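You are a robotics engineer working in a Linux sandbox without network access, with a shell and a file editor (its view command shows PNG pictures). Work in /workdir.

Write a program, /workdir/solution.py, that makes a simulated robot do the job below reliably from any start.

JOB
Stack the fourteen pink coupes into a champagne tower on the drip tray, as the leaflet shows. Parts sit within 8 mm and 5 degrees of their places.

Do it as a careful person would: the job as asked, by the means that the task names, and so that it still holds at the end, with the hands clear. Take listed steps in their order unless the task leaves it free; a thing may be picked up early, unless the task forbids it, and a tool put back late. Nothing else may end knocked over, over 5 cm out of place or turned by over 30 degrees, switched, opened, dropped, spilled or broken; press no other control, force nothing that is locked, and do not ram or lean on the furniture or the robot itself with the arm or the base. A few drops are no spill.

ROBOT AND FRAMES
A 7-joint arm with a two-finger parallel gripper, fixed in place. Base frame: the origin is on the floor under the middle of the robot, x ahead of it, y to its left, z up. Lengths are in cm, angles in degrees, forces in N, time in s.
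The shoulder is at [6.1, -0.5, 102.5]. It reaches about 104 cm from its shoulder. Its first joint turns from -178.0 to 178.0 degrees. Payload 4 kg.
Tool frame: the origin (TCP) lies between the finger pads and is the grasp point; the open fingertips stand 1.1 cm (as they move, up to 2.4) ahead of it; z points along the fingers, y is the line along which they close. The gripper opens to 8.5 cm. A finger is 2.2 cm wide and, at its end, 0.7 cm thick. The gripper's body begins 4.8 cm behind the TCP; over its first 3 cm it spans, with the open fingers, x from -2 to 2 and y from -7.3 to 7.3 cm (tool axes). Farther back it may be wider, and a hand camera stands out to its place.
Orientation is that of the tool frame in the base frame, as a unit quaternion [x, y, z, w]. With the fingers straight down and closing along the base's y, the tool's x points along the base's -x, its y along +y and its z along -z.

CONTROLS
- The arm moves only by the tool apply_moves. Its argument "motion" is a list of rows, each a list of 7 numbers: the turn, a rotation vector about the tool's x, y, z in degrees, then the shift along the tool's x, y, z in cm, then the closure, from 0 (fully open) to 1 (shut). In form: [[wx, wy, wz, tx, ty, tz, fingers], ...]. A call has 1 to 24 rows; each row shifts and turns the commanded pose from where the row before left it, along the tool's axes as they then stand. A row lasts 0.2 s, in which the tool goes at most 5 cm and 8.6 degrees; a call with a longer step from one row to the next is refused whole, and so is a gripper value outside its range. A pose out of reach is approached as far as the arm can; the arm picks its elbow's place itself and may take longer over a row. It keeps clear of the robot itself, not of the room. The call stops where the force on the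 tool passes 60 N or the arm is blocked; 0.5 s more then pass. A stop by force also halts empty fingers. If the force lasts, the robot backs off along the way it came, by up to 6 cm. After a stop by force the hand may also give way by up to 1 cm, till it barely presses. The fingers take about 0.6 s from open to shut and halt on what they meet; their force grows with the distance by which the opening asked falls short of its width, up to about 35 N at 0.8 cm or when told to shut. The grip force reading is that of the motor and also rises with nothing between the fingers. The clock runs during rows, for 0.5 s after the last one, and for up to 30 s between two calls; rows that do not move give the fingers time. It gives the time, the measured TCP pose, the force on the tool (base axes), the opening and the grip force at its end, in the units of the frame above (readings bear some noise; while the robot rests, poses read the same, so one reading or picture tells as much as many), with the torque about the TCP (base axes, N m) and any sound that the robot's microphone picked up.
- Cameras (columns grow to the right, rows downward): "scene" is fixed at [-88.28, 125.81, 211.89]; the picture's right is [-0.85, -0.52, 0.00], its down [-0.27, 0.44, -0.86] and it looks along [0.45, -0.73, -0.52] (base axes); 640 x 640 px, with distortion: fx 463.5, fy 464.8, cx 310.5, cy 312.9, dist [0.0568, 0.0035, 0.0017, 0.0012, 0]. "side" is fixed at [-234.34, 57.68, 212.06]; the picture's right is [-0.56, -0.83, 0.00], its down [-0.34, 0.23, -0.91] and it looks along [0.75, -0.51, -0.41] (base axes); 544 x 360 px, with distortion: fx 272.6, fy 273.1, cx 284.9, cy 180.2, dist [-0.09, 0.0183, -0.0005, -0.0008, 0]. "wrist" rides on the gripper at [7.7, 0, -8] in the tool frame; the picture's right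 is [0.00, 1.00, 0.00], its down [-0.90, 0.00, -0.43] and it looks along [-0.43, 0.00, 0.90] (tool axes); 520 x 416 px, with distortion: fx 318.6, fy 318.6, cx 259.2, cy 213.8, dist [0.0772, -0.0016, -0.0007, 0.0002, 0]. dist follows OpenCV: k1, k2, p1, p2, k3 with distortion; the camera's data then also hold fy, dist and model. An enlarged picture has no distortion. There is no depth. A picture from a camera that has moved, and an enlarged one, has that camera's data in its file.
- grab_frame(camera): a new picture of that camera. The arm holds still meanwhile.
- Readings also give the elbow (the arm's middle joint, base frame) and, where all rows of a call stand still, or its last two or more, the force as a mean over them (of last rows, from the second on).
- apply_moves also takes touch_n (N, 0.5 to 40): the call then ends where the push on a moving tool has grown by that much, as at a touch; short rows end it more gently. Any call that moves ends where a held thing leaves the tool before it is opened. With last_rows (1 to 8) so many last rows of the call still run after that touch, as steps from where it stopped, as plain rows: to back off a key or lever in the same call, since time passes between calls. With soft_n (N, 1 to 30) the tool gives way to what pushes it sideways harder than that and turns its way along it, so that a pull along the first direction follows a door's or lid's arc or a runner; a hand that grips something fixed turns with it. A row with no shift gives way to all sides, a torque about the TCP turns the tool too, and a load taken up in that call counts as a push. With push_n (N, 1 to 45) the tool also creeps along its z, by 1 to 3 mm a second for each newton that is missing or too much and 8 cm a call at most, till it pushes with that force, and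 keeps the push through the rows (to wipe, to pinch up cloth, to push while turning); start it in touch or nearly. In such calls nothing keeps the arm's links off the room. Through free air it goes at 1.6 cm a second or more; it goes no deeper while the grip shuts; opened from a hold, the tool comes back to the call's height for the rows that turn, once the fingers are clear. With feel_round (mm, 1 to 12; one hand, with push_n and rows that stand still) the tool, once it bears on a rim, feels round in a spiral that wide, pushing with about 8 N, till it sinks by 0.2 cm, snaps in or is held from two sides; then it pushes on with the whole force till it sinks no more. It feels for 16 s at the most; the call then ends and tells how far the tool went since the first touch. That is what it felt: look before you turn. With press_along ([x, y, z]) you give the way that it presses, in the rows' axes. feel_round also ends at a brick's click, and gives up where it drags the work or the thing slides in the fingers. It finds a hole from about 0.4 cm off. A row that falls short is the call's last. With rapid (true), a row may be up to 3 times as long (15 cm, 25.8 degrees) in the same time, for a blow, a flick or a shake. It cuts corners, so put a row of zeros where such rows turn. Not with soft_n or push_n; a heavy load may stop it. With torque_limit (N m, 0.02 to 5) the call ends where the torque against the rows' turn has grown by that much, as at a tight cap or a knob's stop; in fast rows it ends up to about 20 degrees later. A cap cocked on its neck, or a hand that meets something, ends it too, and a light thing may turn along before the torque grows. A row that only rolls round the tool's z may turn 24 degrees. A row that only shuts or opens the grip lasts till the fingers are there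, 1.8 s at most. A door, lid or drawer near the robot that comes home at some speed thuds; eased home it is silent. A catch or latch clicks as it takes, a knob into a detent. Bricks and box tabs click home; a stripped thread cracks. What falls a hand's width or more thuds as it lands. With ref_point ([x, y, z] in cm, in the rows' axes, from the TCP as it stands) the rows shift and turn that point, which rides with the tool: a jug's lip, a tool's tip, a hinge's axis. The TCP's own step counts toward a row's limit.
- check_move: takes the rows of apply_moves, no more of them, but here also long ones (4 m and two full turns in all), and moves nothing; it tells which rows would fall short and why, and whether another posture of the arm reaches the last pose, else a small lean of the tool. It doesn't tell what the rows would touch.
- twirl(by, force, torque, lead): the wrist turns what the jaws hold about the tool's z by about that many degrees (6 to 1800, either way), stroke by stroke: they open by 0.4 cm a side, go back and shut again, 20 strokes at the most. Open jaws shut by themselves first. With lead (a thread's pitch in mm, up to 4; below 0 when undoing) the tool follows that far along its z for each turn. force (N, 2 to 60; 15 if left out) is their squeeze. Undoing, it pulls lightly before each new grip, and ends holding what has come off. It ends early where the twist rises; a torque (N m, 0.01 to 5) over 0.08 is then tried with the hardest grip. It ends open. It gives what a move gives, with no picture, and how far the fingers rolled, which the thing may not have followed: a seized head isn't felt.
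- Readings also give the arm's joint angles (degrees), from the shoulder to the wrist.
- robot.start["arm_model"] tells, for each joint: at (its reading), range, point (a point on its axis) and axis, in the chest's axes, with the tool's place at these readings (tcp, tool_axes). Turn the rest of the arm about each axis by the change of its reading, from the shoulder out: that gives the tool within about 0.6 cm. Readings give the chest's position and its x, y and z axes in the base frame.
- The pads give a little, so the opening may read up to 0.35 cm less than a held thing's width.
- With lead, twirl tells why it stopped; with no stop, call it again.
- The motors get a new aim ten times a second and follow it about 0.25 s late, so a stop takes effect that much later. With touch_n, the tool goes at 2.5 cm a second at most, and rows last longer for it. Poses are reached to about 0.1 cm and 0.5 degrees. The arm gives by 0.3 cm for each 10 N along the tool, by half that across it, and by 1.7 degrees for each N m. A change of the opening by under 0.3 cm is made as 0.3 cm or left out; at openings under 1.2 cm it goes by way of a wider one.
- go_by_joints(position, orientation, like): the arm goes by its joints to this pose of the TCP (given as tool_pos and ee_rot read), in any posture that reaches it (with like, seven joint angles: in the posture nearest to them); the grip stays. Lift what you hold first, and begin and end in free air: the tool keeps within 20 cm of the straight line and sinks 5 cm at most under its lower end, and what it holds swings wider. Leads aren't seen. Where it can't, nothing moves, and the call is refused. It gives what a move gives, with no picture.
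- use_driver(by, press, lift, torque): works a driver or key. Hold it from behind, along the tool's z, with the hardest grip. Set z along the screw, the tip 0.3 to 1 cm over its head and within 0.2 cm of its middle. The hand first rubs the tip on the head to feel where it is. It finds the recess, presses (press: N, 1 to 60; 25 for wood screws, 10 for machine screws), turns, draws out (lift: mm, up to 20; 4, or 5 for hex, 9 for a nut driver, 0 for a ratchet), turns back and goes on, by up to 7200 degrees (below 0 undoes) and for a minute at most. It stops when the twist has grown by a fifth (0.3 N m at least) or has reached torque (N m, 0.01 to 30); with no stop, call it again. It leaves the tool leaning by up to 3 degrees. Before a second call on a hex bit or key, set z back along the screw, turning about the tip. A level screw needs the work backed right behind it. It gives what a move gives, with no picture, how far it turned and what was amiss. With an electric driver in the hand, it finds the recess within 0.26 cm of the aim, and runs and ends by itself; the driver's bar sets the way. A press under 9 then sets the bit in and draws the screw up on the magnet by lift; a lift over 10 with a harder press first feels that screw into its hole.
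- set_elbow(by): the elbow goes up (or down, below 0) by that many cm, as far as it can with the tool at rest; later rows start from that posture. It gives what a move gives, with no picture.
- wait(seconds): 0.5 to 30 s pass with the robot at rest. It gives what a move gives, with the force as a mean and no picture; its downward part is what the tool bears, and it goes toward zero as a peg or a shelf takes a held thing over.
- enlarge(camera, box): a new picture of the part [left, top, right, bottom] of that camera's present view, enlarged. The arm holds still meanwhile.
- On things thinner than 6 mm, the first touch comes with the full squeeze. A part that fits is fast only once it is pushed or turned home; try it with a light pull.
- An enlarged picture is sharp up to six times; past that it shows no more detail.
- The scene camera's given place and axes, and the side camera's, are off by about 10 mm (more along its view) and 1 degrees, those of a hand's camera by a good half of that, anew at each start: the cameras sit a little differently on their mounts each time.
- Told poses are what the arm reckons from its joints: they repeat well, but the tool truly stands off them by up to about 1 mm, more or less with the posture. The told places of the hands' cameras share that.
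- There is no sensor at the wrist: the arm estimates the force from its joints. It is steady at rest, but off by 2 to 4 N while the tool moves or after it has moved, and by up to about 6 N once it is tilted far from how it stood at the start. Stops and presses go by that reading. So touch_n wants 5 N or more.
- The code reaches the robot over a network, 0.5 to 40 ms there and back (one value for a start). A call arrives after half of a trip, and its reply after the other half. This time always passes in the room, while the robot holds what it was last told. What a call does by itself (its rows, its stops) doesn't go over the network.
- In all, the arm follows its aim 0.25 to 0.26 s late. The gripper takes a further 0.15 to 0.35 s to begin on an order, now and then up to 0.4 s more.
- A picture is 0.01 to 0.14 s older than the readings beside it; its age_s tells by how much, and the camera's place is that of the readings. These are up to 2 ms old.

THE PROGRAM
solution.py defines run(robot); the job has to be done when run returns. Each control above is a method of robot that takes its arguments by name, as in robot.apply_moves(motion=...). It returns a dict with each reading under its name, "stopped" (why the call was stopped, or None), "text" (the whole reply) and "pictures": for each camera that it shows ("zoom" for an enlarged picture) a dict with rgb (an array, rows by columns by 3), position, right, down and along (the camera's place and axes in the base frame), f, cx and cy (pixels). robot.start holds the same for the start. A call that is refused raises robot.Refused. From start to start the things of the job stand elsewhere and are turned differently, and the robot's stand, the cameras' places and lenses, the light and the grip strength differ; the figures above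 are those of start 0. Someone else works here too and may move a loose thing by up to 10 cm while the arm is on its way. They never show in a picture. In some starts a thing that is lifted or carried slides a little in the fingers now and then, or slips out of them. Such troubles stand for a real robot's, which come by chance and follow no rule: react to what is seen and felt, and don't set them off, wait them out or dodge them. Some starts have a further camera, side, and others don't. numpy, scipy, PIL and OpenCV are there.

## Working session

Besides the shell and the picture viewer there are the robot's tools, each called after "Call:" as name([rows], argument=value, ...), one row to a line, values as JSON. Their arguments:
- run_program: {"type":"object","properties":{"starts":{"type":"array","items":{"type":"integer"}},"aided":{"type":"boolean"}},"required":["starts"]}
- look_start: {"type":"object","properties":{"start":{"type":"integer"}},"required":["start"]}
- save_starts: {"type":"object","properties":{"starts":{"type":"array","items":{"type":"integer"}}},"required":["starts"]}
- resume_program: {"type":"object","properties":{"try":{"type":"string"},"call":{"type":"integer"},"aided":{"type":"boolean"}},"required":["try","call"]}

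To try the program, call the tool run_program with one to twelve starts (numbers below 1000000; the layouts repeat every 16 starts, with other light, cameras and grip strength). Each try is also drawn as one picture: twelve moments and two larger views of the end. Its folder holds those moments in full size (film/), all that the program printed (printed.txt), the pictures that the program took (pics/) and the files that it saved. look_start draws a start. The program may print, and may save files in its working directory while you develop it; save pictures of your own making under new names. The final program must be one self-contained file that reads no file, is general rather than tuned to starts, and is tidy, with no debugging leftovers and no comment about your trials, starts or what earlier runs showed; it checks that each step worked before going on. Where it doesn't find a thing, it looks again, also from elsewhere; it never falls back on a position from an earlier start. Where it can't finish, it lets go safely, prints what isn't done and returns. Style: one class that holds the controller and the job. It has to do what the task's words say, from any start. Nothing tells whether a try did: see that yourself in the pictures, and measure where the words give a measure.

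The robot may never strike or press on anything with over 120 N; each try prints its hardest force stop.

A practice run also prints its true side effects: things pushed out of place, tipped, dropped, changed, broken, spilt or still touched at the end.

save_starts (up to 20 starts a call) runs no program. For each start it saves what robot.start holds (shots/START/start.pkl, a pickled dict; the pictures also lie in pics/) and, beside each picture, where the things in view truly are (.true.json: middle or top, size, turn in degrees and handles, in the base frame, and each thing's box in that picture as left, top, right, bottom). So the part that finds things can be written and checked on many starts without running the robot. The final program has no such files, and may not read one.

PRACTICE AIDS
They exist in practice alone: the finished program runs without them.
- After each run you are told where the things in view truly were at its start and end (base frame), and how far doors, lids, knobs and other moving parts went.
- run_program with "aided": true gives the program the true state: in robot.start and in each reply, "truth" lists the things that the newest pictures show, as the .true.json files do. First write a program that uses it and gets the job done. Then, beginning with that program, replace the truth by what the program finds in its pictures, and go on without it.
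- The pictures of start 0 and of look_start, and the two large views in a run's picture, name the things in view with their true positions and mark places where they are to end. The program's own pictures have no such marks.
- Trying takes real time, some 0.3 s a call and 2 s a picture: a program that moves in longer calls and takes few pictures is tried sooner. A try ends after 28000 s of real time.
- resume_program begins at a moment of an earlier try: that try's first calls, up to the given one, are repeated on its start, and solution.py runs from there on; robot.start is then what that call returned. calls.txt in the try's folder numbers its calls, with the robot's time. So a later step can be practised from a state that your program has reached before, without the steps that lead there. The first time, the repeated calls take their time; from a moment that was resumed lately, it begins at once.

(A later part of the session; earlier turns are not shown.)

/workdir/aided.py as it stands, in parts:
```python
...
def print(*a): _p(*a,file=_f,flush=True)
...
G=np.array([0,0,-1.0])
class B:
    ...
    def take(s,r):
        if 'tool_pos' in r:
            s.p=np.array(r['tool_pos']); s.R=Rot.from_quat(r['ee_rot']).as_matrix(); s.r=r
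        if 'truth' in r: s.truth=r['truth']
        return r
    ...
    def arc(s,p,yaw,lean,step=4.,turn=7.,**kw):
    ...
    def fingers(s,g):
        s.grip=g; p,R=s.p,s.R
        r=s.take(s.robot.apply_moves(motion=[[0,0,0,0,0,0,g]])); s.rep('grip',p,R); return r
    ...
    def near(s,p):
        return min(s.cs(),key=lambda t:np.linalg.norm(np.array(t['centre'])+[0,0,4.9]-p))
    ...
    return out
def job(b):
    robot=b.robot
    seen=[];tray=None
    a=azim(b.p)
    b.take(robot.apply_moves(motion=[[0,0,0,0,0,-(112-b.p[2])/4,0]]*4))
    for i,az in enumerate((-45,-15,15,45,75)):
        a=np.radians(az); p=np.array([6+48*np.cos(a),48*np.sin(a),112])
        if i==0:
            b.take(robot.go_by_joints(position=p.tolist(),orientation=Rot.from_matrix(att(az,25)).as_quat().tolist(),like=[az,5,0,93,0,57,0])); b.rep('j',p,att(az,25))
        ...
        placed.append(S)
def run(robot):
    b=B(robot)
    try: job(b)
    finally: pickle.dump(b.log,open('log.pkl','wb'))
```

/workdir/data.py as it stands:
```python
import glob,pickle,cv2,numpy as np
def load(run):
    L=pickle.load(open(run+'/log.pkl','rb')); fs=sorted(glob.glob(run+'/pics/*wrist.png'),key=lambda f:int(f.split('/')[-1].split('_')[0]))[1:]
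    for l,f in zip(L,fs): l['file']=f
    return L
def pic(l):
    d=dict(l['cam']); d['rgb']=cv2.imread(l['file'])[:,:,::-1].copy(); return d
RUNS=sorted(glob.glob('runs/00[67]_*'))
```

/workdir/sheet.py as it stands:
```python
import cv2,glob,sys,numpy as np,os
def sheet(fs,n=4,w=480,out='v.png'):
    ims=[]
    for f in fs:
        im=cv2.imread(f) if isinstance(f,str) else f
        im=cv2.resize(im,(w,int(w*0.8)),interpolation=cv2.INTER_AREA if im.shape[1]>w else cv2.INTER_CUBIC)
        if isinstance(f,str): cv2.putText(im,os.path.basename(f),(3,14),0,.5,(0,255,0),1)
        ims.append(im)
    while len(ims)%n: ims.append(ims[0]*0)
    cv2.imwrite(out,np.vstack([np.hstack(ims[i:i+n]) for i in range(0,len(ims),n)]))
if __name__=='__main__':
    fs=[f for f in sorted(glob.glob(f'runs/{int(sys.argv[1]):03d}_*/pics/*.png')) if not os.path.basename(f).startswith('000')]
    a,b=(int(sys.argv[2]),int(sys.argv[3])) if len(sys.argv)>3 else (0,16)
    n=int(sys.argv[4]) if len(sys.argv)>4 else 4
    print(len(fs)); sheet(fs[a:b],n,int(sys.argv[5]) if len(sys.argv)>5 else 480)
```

View /workdir/v.png

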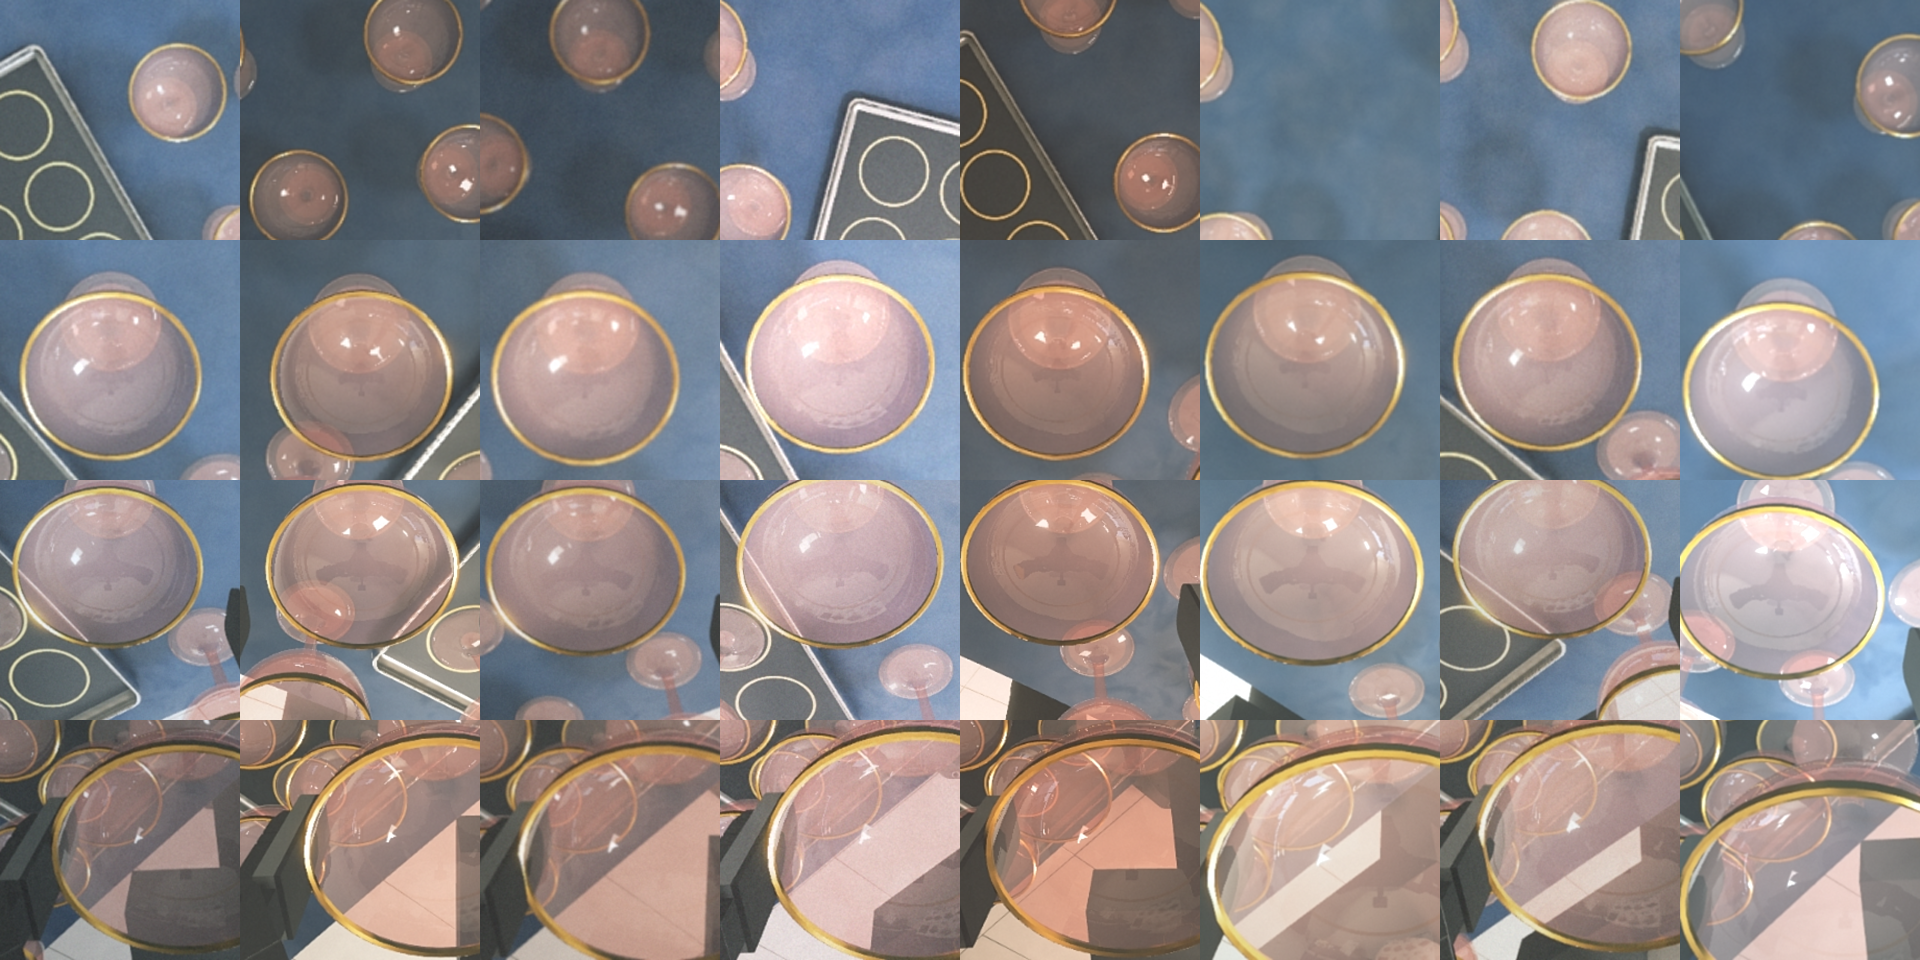

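```bash
cd /workdir; cat > vis.py <<'E'
from types import SimpleNamespace
import cv2
import numpy as np
from scipy.ndimage import maximum_filter
from scipy.optimize import least_squares
from scipy.spatial.transform import Rotation

UP = np.array([0.0, 0.0, 1.0])
RIM_LINE = 3.88
RING = 3.2
PITCH = 8.3
HEIGHT = 9.8
TRAY_FLOOR = 0.5

def rotation(vector):
    return Rotation.from_rotvec(vector).as_matrix()

def unit(v):
    return v / np.linalg.norm(v, axis=-1, keepdims=True)

def make_view(picture, mount):
    rgb = picture["rgb"].astype(np.float32)
    view = SimpleNamespace(
        told_place=np.array(picture["position"], float),
        told_axes=Rotation.from_matrix(np.array([picture[k] for k in ("right", "down", "along")]).T).as_matrix(),
        focal=np.array([picture["f"], picture.get("fy", picture["f"])]),
        middle=np.array([picture["cx"], picture["cy"]]),
        dist=np.array(picture.get("dist", np.zeros(5)), float),
        size=np.array(rgb.shape[1::-1]), rgb=rgb,
        gold=1.25 * rgb[..., 1] - rgb[..., 2])
    return mounted(view, mount)

def mounted(view, mount):
    view.place = view.told_place + view.told_axes @ mount[:3]
    view.axes = view.told_axes @ rotation(mount[3:])
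    return view

def project(view, points):
    local = (points - view.place) @ view.axes
    depth = np.maximum(local[..., 2], 1e-3)
    x, y = np.clip(local[..., 0] / depth, -2, 2), np.clip(local[..., 1] / depth, -2, 2)
    k1, k2, p1, p2, k3 = view.dist
    r2 = x * x + y * y
    gain = np.maximum(1 + r2 * (k1 + r2 * (k2 + r2 * k3)), 0.7)
    u = x * gain + 2 * p1 * x * y + p2 * (r2 + 2 * x * x)
    v = y * gain + 2 * p2 * x * y + p1 * (r2 + 2 * y * y)
    return np.stack([u, v], -1) * view.focal + view.middle

def inside(view, pixels, margin=2):
    return np.all((pixels >= margin) & (pixels <= view.size - 1 - margin), axis=-1)

def sample(image, pixels):
    pixels = pixels.astype(np.float32)
    return cv2.remap(image, pixels[..., 0], pixels[..., 1], cv2.INTER_LINEAR, borderMode=cv2.BORDER_REPLICATE)

def spokes(axis, count):
    """Unit vectors all round an axis (or round each of many)."""
    side = unit(np.cross(axis, [0.53, 0.85, 0.02]) + 1e-9)
    angle = np.arange(count)[:, None] * 2 * np.pi / count
    return np.cos(angle) * side[..., None, :] + np.sin(angle) * np.cross(axis, side)[..., None, :]

def ridges(image, sigma, level):
    """How line-like each pixel is (0..1), times the cosine and sine of twice its normal's angle."""
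    smooth = cv2.GaussianBlur(image, (0, 0), sigma)
    xx, yy, xy = (cv2.Sobel(smooth, cv2.CV_32F, *order, ksize=3) * sigma ** 2 / 4 for order in ((2, 0), (0, 2), (1, 1)))
    spread = np.hypot(xx - yy, 2 * xy) + 1e-6
    strength = np.minimum(spread, (spread - xx - yy) / 2)
    weight = np.clip(strength / level - 0.3, 0, 1)
    return weight * (yy - xx) / spread, -2 * weight * xy / spread

def level_circles(view, z, radius, least=0.4, step=0.12):
    """Gold circles of that radius in the level plane z: rows of x, y, z, score, best first."""
    half = 0.5 * view.size / view.focal
    corners = np.array([[a * half[0], b * half[1], 1] for a in (-1, 1) for b in (-1, 1)]) @ view.axes.T
    drop = view.place[2] - z
    if drop < 3:
        return np.zeros((0, 4))
    spots = view.place[:2] + corners[:, :2] * drop / np.maximum(-corners[:, 2:], 0.2)
    span = min(1.5 * drop + 4, 48)
    low = np.maximum(spots.min(0), view.place[:2] - span) - 2
    high = np.minimum(spots.max(0), view.place[:2] + span) + 2
    xs, ys = np.meshgrid(np.arange(low[0], high[0], step), np.arange(low[1], high[1], step))
    pixels = project(view, np.stack([xs, ys, np.full_like(xs, z)], -1))
    seen = inside(view, pixels, 4).astype(np.float32)
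    flat = sample(cv2.GaussianBlur(view.gold, (0, 0), max(0.5, 0.4 * step * view.focal[0] / drop)), pixels)
    cos2, sin2 = ridges(flat, 1.4, 4.0)
    n = int(radius / step) + 3
    dx, dy = np.meshgrid(np.arange(-n, n + 1), np.arange(-n, n + 1))
    band = np.exp(-0.5 * ((np.hypot(dx, dy) - radius / step) / 0.6) ** 2)
    band, angle = band / band.sum(), 2 * np.arctan2(dy, dx)
    score = sum(cv2.filter2D(part * seen, -1, (band * wave).astype(np.float32), borderType=cv2.BORDER_CONSTANT)
                for part, wave in ((cos2, np.cos(angle)), (sin2, np.sin(angle))))
    rows, cols = np.nonzero((score >= least) & (score == maximum_filter(score, int(4 / step))))
    found = np.c_[xs[rows, cols], ys[rows, cols], np.full(len(rows), z), score[rows, cols]]
    return found[np.argsort(-found[:, 3])]

def trace(view, centre, axis, radius, reach, count=96):
    """Where the gold line lies beside a supposed circle: pixels, normals, and which of them hold."""
    out = spokes(axis, count)
    pixels = project(view, centre + radius * out)
    along = np.roll(pixels, -1, 0) - np.roll(pixels, 1, 0)
    pace = np.linalg.norm(along, axis=1) / 2 + 1e-6
    along = along / (2 * pace[:, None])
    normal = along[:, ::-1] * [1, -1]
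    width = np.abs(np.sum((project(view, centre + (radius + 0.26) * out) - pixels) * normal, 1))
    grain = np.maximum(width, 2.6) / 6
    n = int(np.ceil(6 * reach))
    ticks = np.arange(-n - 7, n + 8)
    line = pixels[:, None] + normal[:, None] * (grain[:, None] * ticks)[..., None]
    profile = np.mean([sample(view.gold, line + (along * pace[:, None] * s)[:, None]) for s in (-0.33, 0, 0.33)], 0)
    profile = cv2.GaussianBlur(profile, (5, 1), 1.2)
    peak, left, right = profile[:, 6:-6], profile[:, :-12], profile[:, 12:]
    response = peak - (left + right) / 2
    merit = (response - 0.3 * np.abs(left - right))[:, 1:-1] * (1 - 0.4 * (np.arange(-n, n + 1) / n) ** 2)
    rows, best = np.arange(count), merit.argmax(1) + 1
    best = np.clip(best + np.argmax([response[rows, best + k] for k in (-1, 0, 1)], 0) - 1, 1, 2 * n + 1)
    a, b, c = (response[rows, best + k] for k in (-1, 0, 1))
    offset = (best - n - 1 + np.clip(0.5 * (a - c) / np.minimum(a - 2 * b + c, -1e-6), -1, 1)) * grain
    seen = inside(view, line[:, n + 1]) & inside(view, line[:, n + 13])
    return pixels + normal * offset[:, None], normal, seen & (merit.max(1) > 7), seen, 6 * grain

def fit_circle(view, centre, axis, radius, free, reaches=(2.0, 1.0, 0.7)):
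    """Fits a circle to the gold line. free: how loosely x, y, z, two tilts and the radius are known."""
    free = np.array(free, float)
    side = spokes(axis, 4)[:2]
    def circle(x):
        x = x * free
        return centre + x[:3], unit(axis + x[3:5] @ side), radius + x[5]
    x = np.zeros(6)
    for reach in reaches:
        target, normal, good, seen, width = trace(view, *circle(x), reach)
        def misses(x):
            c, a, r = circle(x)
            return np.sum((project(view, c + r * spokes(a, len(target))) - target) * normal, 1) / width
        for scale in np.geomspace(0.4 * reach, 0.12, 4):
            miss = misses(x)
            slope = np.array([misses(x + 1e-3 * e) - miss for e in np.eye(6)]).T / 1e-3
            weight = good / (1 + (miss / scale) ** 2) ** 2 / 0.12 ** 2
            x = x - np.linalg.solve(slope.T * weight @ slope + np.eye(6), slope.T * weight @ miss + x)
    hit = good & (np.abs(misses(x)) < 0.25)
    c, a, r = circle(x)
    return SimpleNamespace(centre=c, axis=a, radius=r, share=hit.mean(), seen=seen.mean(), hit=hit, target=target)
E
cat > t1.py <<'E'
from data import *; from vis import *
import time,pickle
np.set_printoptions(precision=2,suppress=True,linewidth=170)
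M={}
for r in RUNS:
    L=load(r); obs=[]; tr=[t for l in L[:8] for t in l['truth'] if t['name']=='drip tray'][0]
    tc=np.unique(np.array([t['centre'] for l in L[:8] for t in l['truth'] if 'coupe' in t['name']]),axis=0)+[0,0,4.9]
    a=np.radians(tr['yaw']); u=np.array([np.cos(a),np.sin(a),0]); v=np.cross(UP,u); G=np.array([[i,j] for i in(-1,0,1) for j in(-1,0,1)])
    rg=np.r_[tr['centre'][:2],74.5]+8.3*(G[:,:1]*u+G[:,1:]*v)
    t0=time.time(); st={0:[],1:[]}; fp={0:[0],1:[0]};rad={0:[],1:[]}
    V=[make_view(pic(l),np.zeros(6)) for l in L[:8]]
    for vi,V1 in enumerate(V):
        for kind,z,R0,T in ((0,83.8,RIM_LINE,tc),(1,74.5,RING,rg)):
            for c in level_circles(V1,z,R0,0.2):
                d=np.linalg.norm(T-c[:3],axis=1); k=d.argmin()
                if d[k]>2: fp[kind].append(c[3]); continue
                f=fit_circle(V1,c[:3],UP,R0,[1,1,0,0,0,.3])
                st[kind].append((c[3],f.share,f.seen))
                if f.share>.6: obs.append((vi,kind,k,unit((f.centre-V1.place)@V1.axes))); rad[kind].append((f.radius,V1.place[2]-z,vi))
    def res(x):
        m=x[:6]; a=x[9]; u=np.array([np.cos(a),np.sin(a),0]); v=np.cross(UP,u)
        rings=x[6:9]+x[10]*(G[:,:1]*u+G[:,1:]*v); C=np.c_[x[12:].reshape(-1,2),np.full(len(tc),x[8]+x[11])]
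        for w in V: mounted(w,m)
        return np.concatenate([(unit(((rings if kind else C)[k]-V[vi].place)@V[vi].axes)-d)[:2]*320 for vi,kind,k,d in obs]+[m[:3]*.3,m[3:]*20,(x[12:]-tc[:,:2].ravel())*1e-3])
    x0=np.r_[np.zeros(6),tr['centre'][:2],74.5,a,8.3,9.3,tc[:,:2].ravel()]
    s=least_squares(res,x0,loss='soft_l1',f_scale=.5); x=s.x; M[r]=x[:6]
    e=x[12:].reshape(-1,2)-tc[:,:2]
    rr=[np.median([R*(V[vi].place[2]-(x[8]+(0 if kind else x[11])))/h for R,h,vi in rad[kind]]) for kind in (0,1)]
    print(r,'t%.1f'%(time.time()-t0),len(obs),'rms %.2f'%np.sqrt(np.mean(s.fun**2)),'m',x[:3],np.degrees(x[3:6]),'tray',x[6:9]-x0[6:9],'yaw %.2f pitch %.3f h %.2f'%(np.degrees(x[9]-a),x[10],x[11]),'err',e.mean(0),np.abs(e).max().round(2),'rad',np.round(rr,3))
    for k in (0,1):
        A=np.array(st[k]); A=A[A[:,2]>.98]; print('    ',k,'score',np.percentile(A[:,0],[0,10,50]),'share',np.percentile(A[:,1],[0,10,50]),'fp',np.sort(fp[k])[-3:])
pickle.dump(M,open('mounts.pkl','wb'))
E
python3 t1.py
```

```text
runs/006_start0 t2.3 72 rms 0.21 m [ 0.13  0.06 -0.9 ] [-0.06  0.02 -0.08] tray [-0.03  0.03  0.31] yaw 0.15 pitch 8.354 h 9.00 err [-0.03  0.03] 0.17 rad [3.9  3.37]
     0 score [0.75 0.78 0.9 ] share [0.84 0.86 1.  ] fp [0.37 0.38 0.41]
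     1 score [0.27 0.69 0.87] share [0.27 0.81 1.  ] fp [0.27 0.28 0.28]
runs/006_start6 t2.2 69 rms 0.15 m [-0.4   0.32 -0.78] [0.76 0.08 0.28] tray [0.16 0.05 0.28] yaw 0.15 pitch 8.374 h 9.08 err [0.12 0.04] 0.2 rad [3.9  3.39]
     0 score [0.36 0.65 0.93] share [0.38 0.67 1.  ] fp [0.39 0.39 0.39]
     1 score [0.23 0.56 0.79] share [0.22 0.69 1.  ] fp [0.27 0.27 0.29]
runs/007_start1 t2.2 67 rms 0.22 m [ 0.15 -0.03 -0.29] [ 0.51  0.17 -0.16] tray [ 0.04 -0.03  0.17] yaw 0.09 pitch 8.410 h 9.08 err [-0.01 -0.01] 0.15 rad [3.91 3.4 ]
     0 score [0.26 0.84 0.96] share [0.29 0.9  1.  ] fp [0.37 0.37 0.38]
     1 score [0.42 0.56 0.69] share [0.43 1.   1.  ] fp [0.25 0.26 0.31]
runs/007_start12 t2.1 73 rms 0.07 m [-0.23  0.44 -0.02] [-0.07  0.11  0.18] tray [0.02 0.   0.31] yaw -0.07 pitch 8.396 h 9.19 err [ 0.02 -0.  ] 0.06 rad [3.91 3.39]
     0 score [0.55 0.78 0.97] share [0.59 0.81 1.  ] fp [0.36 0.37 0.38]
     1 score [0.31 0.49 0.51] share [0.3  0.83 1.  ] fp [0.28 0.28 0.28]
runs/007_start14 t2.3 69 rms 0.07 m [ 0.61  0.16 -0.39] [-0.34  0.14  0.62] tray [ 0.07 -0.07  0.08] yaw 0.00 pitch 8.412 h 9.22 err [ 0.06 -0.11] 0.16 rad [3.92 3.39]
     0 score [0.51 0.82 0.95] share [0.52 0.85 1.  ] fp [0.35 0.36 0.37]
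     1 score [0.22 0.62 0.71] share [0.21 0.84 1.  ] fp [0.26 0.27 0.31]
runs/007_start2 t2.2 67 rms 0.14 m [ 0.24 -0.    0.86] [-0.47  0.28  0.14] tray [ 0.1  -0.25  0.32] yaw 0.14 pitch 8.413 h 9.23 err [ 0.01 -0.16] 0.26 rad [3.9  3.38]
     0 score [0.44 0.66 0.79] share [0.45 0.75 1.  ] fp [0.37 0.39 0.4 ]
     1 score [0.41 0.42 0.45] share [0.4  0.94 1.  ] fp [0.28 0.28 0.31]
runs/007_start7 t2.2 67 rms 0.08 m [ 0.13  0.32 -0.3 ] [-0.58  0.08  0.38] tray [ 0.   -0.    0.09] yaw -0.04 pitch 8.405 h 9.20 err [0.07 0.  ] 0.18 rad [3.91 3.38]
     0 score [0.25 0.33 0.98] share [0.28 0.35 1.  ] fp [0.36 0.37 0.38]
     1 score [0.47 0.58 0.7 ] share [0.55 0.91 1.  ] fp [0.26 0.26 0.26]
runs/007_start9 t2.4 71 rms 0.09 m [ 0.5  -0.95  0.58] [-0.12  0.29 -0.7 ] tray [-0.17  0.08  0.01] yaw 0.24 pitch 8.439 h 9.21 err [-0.13  0.1 ] 0.34 rad [3.93 3.4 ]
     0 score [0.3  0.72 0.92] share [0.32 0.75 1.  ] fp [0.38 0.39 0.41]
     1 score [0.38 0.43 0.48] share [0.34 0.98 1.  ] fp [0.31 0.44 0.51]
```

```bash
cd /workdir; sed -i 's/^RIM_LINE = .*/RIM_LINE = 3.9/; s/^RING = .*/RING = 3.39/; s/^PITCH = .*/PITCH = 8.4/' vis.py
sed -i 's/8\.3\*/8.4*/; s/a,8.3,9.3/a,8.4,9.22/; s/+\[m\[:3\]\*.3,/+[(x[10:12]-[8.4,9.22])*[300,30],m[:3]*.3,/' t1.py; python3 t1.py | cut -c1-210
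cat > t2.py <<'E'
from data import *; from vis import *
import time,pickle
np.set_printoptions(precision=2,suppress=True,linewidth=170)
M=pickle.load(open('mounts.pkl','rb'))
for r in RUNS:
    L=load(r); print(r)
    for tag in ('over','low','placed','grasped','lifted','hover','near'):
        E=[]
        for l in L:
            if l['tag']!=tag: continue
            t=min([t for t in l['truth'] if 'coupe' in t['name']],key=lambda t:np.linalg.norm(np.array(t['centre'])+[0,0,4.9]-l['p']+[0,0,11*(tag in('over','placed'))]))
            if t['tilt']>2: continue
            c=np.array(t['centre'])+[0,0,4.9]; v=make_view(pic(l),M[r])
            f=fit_circle(v,c+[.1,-.1,0],UP,RIM_LINE,[1,1,0,0,0,.1] if tag in('over','low','placed') else [.5,.5,.5,.1,.1,0])
            y=l['R'][:,1]; x=np.cross(y,-UP); B=np.array([x,y,UP])
            E.append([*(B@(f.centre-c)),*np.degrees(B@f.axis)[:2],f.radius,f.share,(f.centre-l['p'])@y,c@y-l['p']@y])
        E=np.array(E)
        k=[0,1,5] if tag in('over','low','placed') else [0,1,2,3,4,7,8]
        print('  %8s'%tag,np.median(E,0)[k],'sd',(1.48*np.median(np.abs(E-np.median(E,0)),0))[k],'min share %.2f'%E[:,6].min())
E
python3 t2.py | head -34
```

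```text
runs/006_start0 t2.5 72 rms 0.24 m [ 0.15  0.18 -1.07] [ 0.11 -0.01 -0.09] tray [-0.02  0.03  0.3 ] yaw 0.15 pitch 8.400 h 9.22 err [-0.03  0.04] 0.18 rad [3.9  3.39]
     0 score [0.71 0.74 0.86] share [0.84 0.86 1.  ] fp [0.37 0.37 0.4 ]
     1 score [0.26 0.76 0.92] share [0.27 0.81 1.  ] fp [0.28 0.29 0.3 ]
runs/006_start6 t2.4 69 rms 0.17 m [-0.41  0.38 -0.87] [0.84 0.09 0.28] tray [0.17 0.05 0.27] yaw 0.15 pitch 8.400 h 9.22 err [0.12 0.04] 0.21 rad [3.9 3.4]
     0 score [0.36 0.64 0.89] share [0.38 0.67 1.  ] fp [0.37 0.38 0.39]
     1 score [0.22 0.68 0.95] share [0.22 0.69 1.  ] fp [0.27 0.28 0.28]
runs/007_start1 t2.3 67 rms 0.22 m [ 0.15  0.02 -0.32] [ 0.57  0.16 -0.16] tray [ 0.04 -0.03  0.22] yaw 0.09 pitch 8.400 h 9.22 err [-0.02 -0.04] 0.15 rad [3.89 3.4 ]
     0 score [0.26 0.82 0.95] share [0.29 0.9  1.  ] fp [0.37 0.38 0.38]
     1 score [0.42 0.99 0.99] share [0.43 1.   1.  ] fp [0.26 0.27 0.32]
runs/007_start12 t2.3 73 rms 0.07 m [-0.24  0.46 -0.04] [-0.05  0.12  0.18] tray [0.02 0.   0.31] yaw -0.07 pitch 8.400 h 9.22 err [ 0.02 -0.  ] 0.06 rad [3.91 3.39]
     0 score [0.55 0.78 0.98] share [0.59 0.81 1.  ] fp [0.35 0.37 0.38]
     1 score [0.29 0.82 0.98] share [0.3  0.83 1.  ] fp [0.28 0.28 0.29]
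runs/007_start14 t2.4 69 rms 0.08 m [ 0.61  0.16 -0.38] [-0.34  0.15  0.62] tray [ 0.07 -0.07  0.1 ] yaw 0.00 pitch 8.400 h 9.22 err [ 0.05 -0.12] 0.17 rad [3.92 3.39]
     0 score [0.51 0.8  0.94] share [0.52 0.85 1.  ] fp [0.36 0.36 0.38]
     1 score [0.21 0.71 0.98] share [0.18 0.73 1.  ] fp [0.27 0.27 0.33]
runs/007_start2 t2.4 67 rms 0.15 m [ 0.24 -0.02  0.89] [-0.5   0.29  0.14] tray [ 0.1  -0.25  0.34] yaw 0.13 pitch 8.400 h 9.22 err [ 0.01 -0.16] 0.26 rad [3.9  3.38]
     0 score [0.44 0.68 0.85] share [0.45 0.75 1.  ] fp [0.37 0.39 0.41]
     1 score [0.4  0.77 0.9 ] share [0.4  0.94 1.  ] fp [0.27 0.28 0.28]
runs/007_start7 t2.3 67 rms 0.08 m [ 0.12  0.32 -0.3 ] [-0.58  0.08  0.38] tray [ 0.  -0.   0.1] yaw -0.04 pitch 8.400 h 9.22 err [0.07 0.01] 0.17 rad [3.91 3.38]
     0 score [0.25 0.33 0.97] share [0.28 0.35 1.  ] fp [0.37 0.37 0.37]
     1 score [0.47 0.9  0.97] share [0.55 0.91 1.  ] fp [0.28 0.28 0.29]
runs/007_start9 t2.5 73 rms 0.15 m [ 0.5  -0.97  0.63] [-0.17  0.29 -0.7 ] tray [-0.18  0.08  0.06] yaw 0.24 pitch 8.401 h 9.21 err [-0.14  0.08] 0.29 rad [3.92 3.39]
     0 score [0.3  0.73 0.94] share [0.32 0.75 1.  ] fp [0.38 0.39 0.41]
     1 score [0.34 0.86 0.97] share [0.34 0.98 1.  ] fp [0.28 0.3  0.3 ]
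runs/006_start0
      over [-0.09 -0.04  3.94] sd [0.04 0.08 0.01] min share 1.00
       low [-0.17 -0.04  3.98] sd [0.07 0.08 0.02] min share 0.90
    placed [-0.12 -0.04  3.94] sd [0.03 0.03 0.01] min share 0.96
   grasped [-0.06 -0.02  0.21  0.35 -0.09  0.06  0.08] sd [0.05 0.07 0.01 0.26 0.65 0.07 0.05] min share 0.62
    lifted [-0.06 -0.01  0.17  0.24  0.08  0.06  0.07] sd [0.06 0.08 0.04 0.94 0.74 0.08 0.04] min share 0.54
     hover [-0.07 -0.    0.14  0.57 -0.09  0.01  0.03] sd [0.05 0.06 0.05 1.01 0.47 0.04 0.05] min share 0.64
      near [-0.1  -0.01  0.15  0.68 -0.12  0.01  0.02] sd [0.05 0.04 0.05 0.53 0.58 0.05 0.03] min share 0.55
runs/006_start6
      over [ 0.06 -0.01  3.94] sd [0.09 0.15 0.01] min share 0.99
       low [-0.04  0.    4.  ] sd [0.1  0.07 0.03] min share 0.80
    placed [0.05 0.02 3.93] sd [0.04 0.04 0.01] min share 0.90
   grasped [ 0.08 -0.01  0.16  0.4  -0.55  0.02  0.03] sd [0.07 0.05 0.02 0.28 0.99 0.07 0.03] min share 0.55
    lifted [ 0.09  0.01  0.16  0.13 -0.02  0.03  0.02] sd [0.07 0.09 0.04 1.13 1.48 0.05 0.03] min share 0.52
     hover [0.07 0.01 0.14 0.3  0.01 0.06 0.03] sd [0.04 0.11 0.05 0.57 0.93 0.04 0.06] min share 0.56
      near [ 0.08  0.02  0.13  0.48 -0.27  0.05  0.02] sd [0.03 0.07 0.03 0.68 0.69 0.04 0.04] min share 0.54
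runs/007_start1
      over [-0.04  0.06  3.94] sd [0.05 0.07 0.01] min share 1.00
       low [-0.07  0.09  3.97] sd [0.06 0.05 0.05] min share 0.02
    placed [-0.01  0.12  3.92] sd [0.11 0.06 0.01] min share 0.94
   grasped [ 0.03  0.1   0.12  0.43 -0.03  0.09 -0.01] sd [0.05 0.06 0.04 0.57 0.28 0.04 0.02] min share 0.55
    lifted [ 0.02  0.1   0.1   0.62 -0.15  0.07 -0.02] sd [0.04 0.06 0.08 0.83 0.59 0.04 0.03] min share 0.50
     hover [ 0.04  0.08  0.1   0.39  0.18  0.08 -0.  ] sd [0.09 0.08 0.06 0.94 0.5  0.06 0.02] min share 0.48
      near [0.06 0.1  0.08 0.82 0.07 0.09 0.01] sd [0.04 0.08 0.1  0.53 0.35 0.06 0.02] min share 0.47
runs/007_start12
      over [-0.04 -0.    3.96] sd [0.05 0.05 0.01] min share 1.00
       low [-0.14  0.    3.99] sd [0.04 0.04 0.01] min share 0.91
    placed [-0.03 -0.02  3.96] sd [0.05 0.03 0.01] min share 0.96
   grasped [ 0.02 -0.04  0.22  0.14 -0.1  -0.05 -0.01] sd [0.01 0.06 0.01 0.43 0.94 0.06 0.03] min share 0.57
    lifted [ 0.05  0.02  0.22 -0.5   0.05 -0.04 -0.04] sd [0.05 0.07 0.03 0.95 0.88 0.06 0.04] min share 0.55
     hover [-0.01 -0.04  0.17 -0.17 -0.55 -0.07 -0.02] sd [0.08 0.04 0.04 0.96 0.53 0.04 0.06] min share 0.52
      near [ 0.01 -0.04  0.2   0.42 -0.35 -0.07 -0.01] sd [0.08 0.04 0.04 0.48 0.47 0.05 0.03] min share 0.53
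runs/007_start14
      over [-0.06  0.12  3.92] sd [0.1  0.05 0.01] min share 0.96
```

```bash
cd /workdir; tail -14 runs/007_start9/calls.txt | tr '\n' ';'; python3 - <<'E'
s=open('aided.py').read()
s=s[:s.index('def job(b)')]+'''
def run(robot):
    st=robot.start
    b=B.__new__(B); b.robot=robot; b.grip=0; b.log=[]
    b.take(robot.wait(seconds=.5))
    c=np.array([15,40.7,83.8]); yaw=77.5
    b.arc(c+[0,0,-2.1],yaw,0,step=1); b.pic('a')
    b.fingers(.3); b.pic('b')
    for i in range(1):
        b.arc(c+[0,0,10],yaw,0,step=1); b.pic('c'); t=b.near(b.p); print(t)
    robot.wait(seconds=2); b.pic('c'); print(b.near(b.p))
'''
open('solution.py','w').write(s)
E
```

```text
261 291.3 s grab_frame;262 294.2 s apply_moves;263 294.2 s grab_frame;264 295.5 s apply_moves;265 295.6 s grab_frame;266 296.9 s apply_moves;267 298.2 s apply_moves;268 298.2 s grab_frame;269 299.6 s apply_moves;270 299.7 s grab_frame;271 302.2 s wait;272 302.2 s grab_frame;273 303.5 s apply_moves;274 303.5 s grab_frame;
```

Call:
resume_program(try="007_start9", call=265, aided=true)

```text
start 9: the program ran to its end; ended at 305 s after 9 calls; force stops 0; side effects: tower coupe is still touched; picture: runs/008_start9/film.png
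truly, at the start (base frame, cm): drip tray middle [39.8, 31.4, 74.8], turned -48.0 degrees; champagne coupe middle [15.0, 40.7, 78.9], turned 129.0 degrees; champagne coupe middle [24.3, 48.1, 78.9], turned 102.0 degrees; champagne coupe middle [33.4, 59.3, 78.9], turned -25.0 degrees; champagne coupe middle [6.0, 46.1, 78.9], turned 132.0 degrees; champagne coupe middle [14.9, 56.2, 78.9], turned 139.0 degrees; champagne coupe middle [20.6, 66.9, 78.9], turned 76.0 degrees; champagne coupe middle [-2.2, 60.7, 78.9], turned -58.0 degrees; champagne coupe middle [49.1, 9.2, 78.9], turned 137.0 degrees; champagne coupe middle [81.2, 21.4, 78.9], turned 129.0 degrees; champagne coupe middle [79.4, 7.5, 78.9], turned -45.0 degrees; champagne coupe middle [53.8, 0.1, 78.9], turned 136.0 degrees; champagne coupe middle [65.3, 6.3, 78.9], turned 123.0 degrees; champagne coupe middle [67.0, 24.5, 78.9], turned 166.0 degrees; champagne coupe middle [60.4, -8.7, 78.9], turned 137.0 degrees
truly, at the end (base frame, cm): drip tray middle [39.8, 31.4, 74.8], turned -48.0 degrees; champagne coupe middle [15.2, 40.7, 88.3], turned 123.0 degrees; champagne coupe middle [40.1, 37.3, 89.2], turned 80.0 degrees; champagne coupe middle [39.8, 31.4, 79.4], turned -93.0 degrees; champagne coupe middle [33.9, 31.7, 89.2], turned 86.0 degrees; champagne coupe middle [33.6, 25.8, 79.4], turned 53.0 degrees; champagne coupe middle [51.6, 30.8, 79.4], turned -19.0 degrees; champagne coupe middle [45.5, 25.3, 79.4], turned -158.0 degrees; champagne coupe middle [39.6, 25.5, 89.2], turned 122.0 degrees; champagne coupe middle [40.4, 43.4, 79.4], turned -176.0 degrees; champagne coupe middle [46.0, 37.0, 79.4], turned -68.0 degrees; champagne coupe middle [45.7, 31.1, 89.2], turned 134.0 degrees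; champagne coupe middle [28.0, 32.0, 79.4], turned 173.0 degrees; champagne coupe middle [34.2, 37.6, 79.4], turned -163.0 degrees; champagne coupe middle [39.2, 19.6, 79.4], turned 141.0 degrees
```

```bash
cd /workdir; cat runs/008*/dbg.txt | cut -c1-300; python3 - <<'E'
import glob
from sheet import sheet
sheet(sorted(glob.glob('runs/008*/pics/*wrist.png'))[-4:],4,400)
E
```

```text
arc t 298.3 [15.  40.7 81.7] err [-0.01  0.01 -0.04] [-0.  -0.2 -0. ] q [ 58  36 -28 110  25  40 -24] F [-0.6, -2.9, 0.3] w 8.53 0.0 []
grip t 299.5 [15.  40.7 81.7] err [-0.01  0.01  0.05] [0. 0. 0.] q [ 58  36 -28 110  25  40 -24] F [-0.6, -2.7, 1.1] w 7.84 25.2 []
arc t 302.6 [15.  40.8 93.8] err [-0.03  0.06 -0.02] [ 0.1 -0.1 -0. ] q [ 52  26 -36 100  17  59 -17] F [-0.4, -0.8, -4.3] w 7.72 24.2 []
{'name': 'champagne coupe', 'centre': [15.1, 40.7, 88.3], 'size': [8.0, 8.0, 9.8], 'yaw': 123.0, 'tilt': 2, 'foot_top_z': [83.3, 93.4]}
{'name': 'champagne coupe', 'centre': [15.2, 40.7, 88.3], 'size': [8.0, 8.0, 9.8], 'yaw': 123.0, 'tilt': 2, 'foot_top_z': [83.3, 93.4]}
```

View /workdir/v.png

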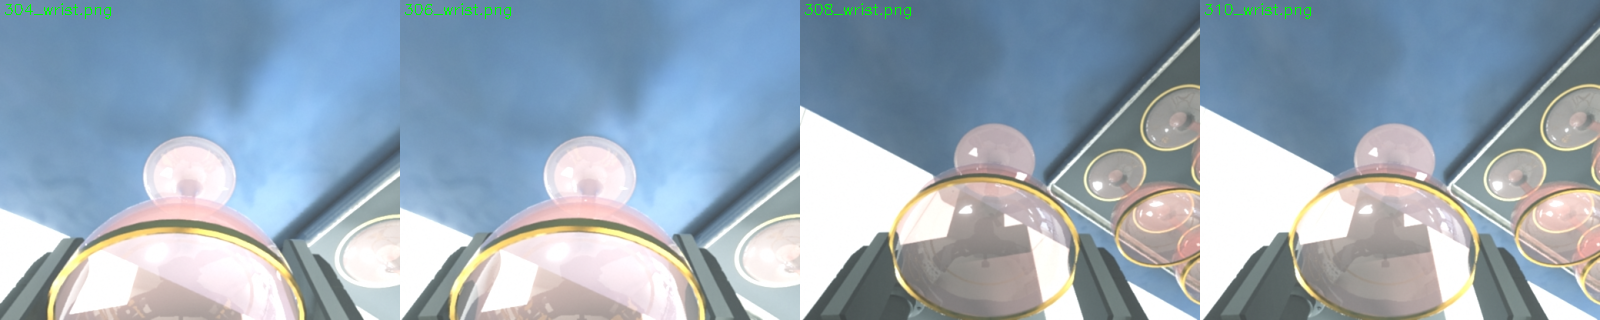

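Call:
run_program(starts=[3,9])

```text
start 3: the program crashed; ended at 42 s after 23 calls; force stops 0; side effects: none; picture: runs/009_start3/film.png
truly, at the start (base frame, cm): drip tray middle [44.4, 20.9, 74.8], turned -45.0 degrees; champagne coupe middle [23.4, 28.8, 78.9], turned -131.0 degrees; champagne coupe middle [30.6, 40.3, 78.9], turned 125.0 degrees; champagne coupe middle [52.4, 50.7, 78.9], turned 96.0 degrees; champagne coupe middle [14.7, 59.6, 78.9], turned -85.0 degrees; champagne coupe middle [21.0, 47.5, 78.9], turned 129.0 degrees; champagne coupe middle [43.2, 67.8, 78.9], turned 56.0 degrees; champagne coupe middle [7.5, 44.3, 78.9], turned 145.0 degrees; champagne coupe middle [54.0, 0.8, 78.9], turned 135.0 degrees; champagne coupe middle [62.7, 10.4, 78.9], turned 132.0 degrees; champagne coupe middle [68.6, 26.9, 78.9], turned 125.0 degrees; champagne coupe middle [60.4, -10.5, 78.9], turned -7.0 degrees; champagne coupe middle [72.2, 3.0, 78.9], turned 117.0 degrees; champagne coupe middle [81.5, 12.7, 78.9], turned -32.0 degrees; champagne coupe middle [84.4, -9.3, 78.9], turned 8.0 degrees
truly, at the end (base frame, cm): drip tray middle [44.4, 20.9, 74.8], turned -45.0 degrees; champagne coupe middle [23.4, 28.8, 78.9], turned -131.0 degrees; champagne coupe middle [30.6, 40.3, 78.9], turned 125.0 degrees; champagne coupe middle [52.4, 50.7, 78.9], turned 96.0 degrees; champagne coupe middle [14.7, 59.6, 78.9], turned -85.0 degrees; champagne coupe middle [21.0, 47.5, 78.9], turned 129.0 degrees; champagne coupe middle [43.2, 67.8, 78.9], turned 56.0 degrees; champagne coupe middle [7.5, 44.3, 78.9], turned 145.0 degrees; champagne coupe middle [54.0, 0.8, 78.9], turned 135.0 degrees; champagne coupe middle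 [62.7, 10.4, 78.9], turned 132.0 degrees; champagne coupe middle [68.6, 26.9, 78.9], turned 125.0 degrees; champagne coupe middle [60.4, -10.5, 78.9], turned -7.0 degrees; champagne coupe middle [72.2, 3.0, 78.9], turned 117.0 degrees; champagne coupe middle [81.5, 12.7, 78.9], turned -32.0 degrees; champagne coupe middle [84.4, -9.3, 78.9], turned 8.0 degrees
  lhs /= scale
 ** On entry to DLASCL parameter number  4 had an illegal value
 ** On entry to DLASCL parameter number  4 had an illegal value
 ** On entry to ZLASCL parameter number  4 had an illegal value
 ** On entry to ZLASCL parameter number  4 had an illegal value
 ** On entry to DLASCL parameter number  5 had an illegal value
 ** On entry to ZLASCL parameter number  4 had an illegal value
Traceback (most recent call last):
  File "solution.py", line 863, in run
    try: spy.job.run()
         ~~~~~~~~~~~^^
  File "solution.py", line 794, in run
    self.take_stock()
    ~~~~~~~~~~~~~~~^^
  File "solution.py", line 507, in take_stock
    while not self.read_table(views) and further:
              ~~~~~~~~~~~~~~~^^^^^^^
  File "solution.py", line 834, in read_table
    r = super().read_table(views); dbg('STOCK', r, len(views), len(s.coupes), np.array(s.coupes).round(1).tolist()); return r
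  File "solution.py", line 515, in read_table
    if self.table is None or not self.find_tray(views):
                                 ~~~~~~~~~~~~~~^^^^^^^
  File "solution.py", line 461, in find_tray
    turn, middle = np.polyfit(*best[1], 1)
                   ~~~~~~~~~~^^^^^^^^^^^^^
numpy.linalg.LinAlgError: SVD did not converge in Linear Least Squares

start 9: the program crashed; ended at 40 s after 22 calls; force stops 0; side effects: none; picture: runs/009_start9/film.png
truly, at the start (base frame, cm): drip tray middle [39.8, 31.4, 74.8], turned -48.0 degrees; champagne coupe middle [15.0, 40.7, 78.9], turned 129.0 degrees; champagne coupe middle [24.3, 48.1, 78.9], turned 102.0 degrees; champagne coupe middle [33.4, 59.3, 78.9], turned -25.0 degrees; champagne coupe middle [6.0, 46.1, 78.9], turned 132.0 degrees; champagne coupe middle [14.9, 56.2, 78.9], turned 139.0 degrees; champagne coupe middle [20.6, 66.9, 78.9], turned 76.0 degrees; champagne coupe middle [-2.2, 60.7, 78.9], turned -58.0 degrees; champagne coupe middle [49.1, 9.2, 78.9], turned 137.0 degrees; champagne coupe middle [81.2, 21.4, 78.9], turned 129.0 degrees; champagne coupe middle [79.4, 7.5, 78.9], turned -45.0 degrees; champagne coupe middle [53.8, 0.1, 78.9], turned 136.0 degrees; champagne coupe middle [65.3, 6.3, 78.9], turned 123.0 degrees; champagne coupe middle [67.0, 24.5, 78.9], turned 166.0 degrees; champagne coupe middle [60.4, -8.7, 78.9], turned 137.0 degrees
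truly, at the end (base frame, cm): drip tray middle [39.8, 31.4, 74.8], turned -48.0 degrees; champagne coupe middle [15.0, 40.7, 78.9], turned 129.0 degrees; champagne coupe middle [24.3, 48.1, 78.9], turned 102.0 degrees; champagne coupe middle [33.4, 59.3, 78.9], turned -25.0 degrees; champagne coupe middle [6.0, 46.1, 78.9], turned 132.0 degrees; champagne coupe middle [14.9, 56.2, 78.9], turned 139.0 degrees; champagne coupe middle [20.6, 66.9, 78.9], turned 76.0 degrees; champagne coupe middle [-2.2, 60.7, 78.9], turned -58.0 degrees; champagne coupe middle [49.1, 9.2, 78.9], turned 137.0 degrees; champagne coupe middle [81.2, 21.4, 78.9], turned 129.0 degrees; champagne coupe middle [79.4, 7.5, 78.9], turned -45.0 degrees; champagne coupe middle [53.8, 0.1, 78.9], turned 136.0 degrees; champagne coupe middle [65.3, 6.3, 78.9], turned 123.0 degrees; champagne coupe middle [67.0, 24.5, 78.9], turned 166.0 degrees; champagne coupe middle [60.4, -8.7, 78.9], turned 137.0 degrees
  lhs /= scale
 ** On entry to DLASCL parameter number  4 had an illegal value
 ** On entry to DLASCL parameter number  4 had an illegal value
 ** On entry to ZLASCL parameter number  4 had an illegal value
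 ** On entry to ZLASCL parameter number  4 had an illegal value
 ** On entry to DLASCL parameter number  5 had an illegal value
 ** On entry to ZLASCL parameter number  4 had an illegal value
Traceback (most recent call last):
  File "solution.py", line 863, in run
    try: spy.job.run()
         ~~~~~~~~~~~^^
  File "solution.py", line 794, in run
    self.take_stock()
    ~~~~~~~~~~~~~~~^^
  File "solution.py", line 507, in take_stock
    while not self.read_table(views) and further:
              ~~~~~~~~~~~~~~~^^^^^^^
  File "solution.py", line 834, in read_table
    r = super().read_table(views); dbg('STOCK', r, len(views), len(s.coupes), np.array(s.coupes).round(1).tolist()); return r
  File "solution.py", line 515, in read_table
    if self.table is None or not self.find_tray(views):
                                 ~~~~~~~~~~~~~~^^^^^^^
  File "solution.py", line 461, in find_tray
    turn, middle = np.polyfit(*best[1], 1)
                   ~~~~~~~~~~^^^^^^^^^^^^^
numpy.linalg.LinAlgError: SVD did not converge in Linear Least Squares
```

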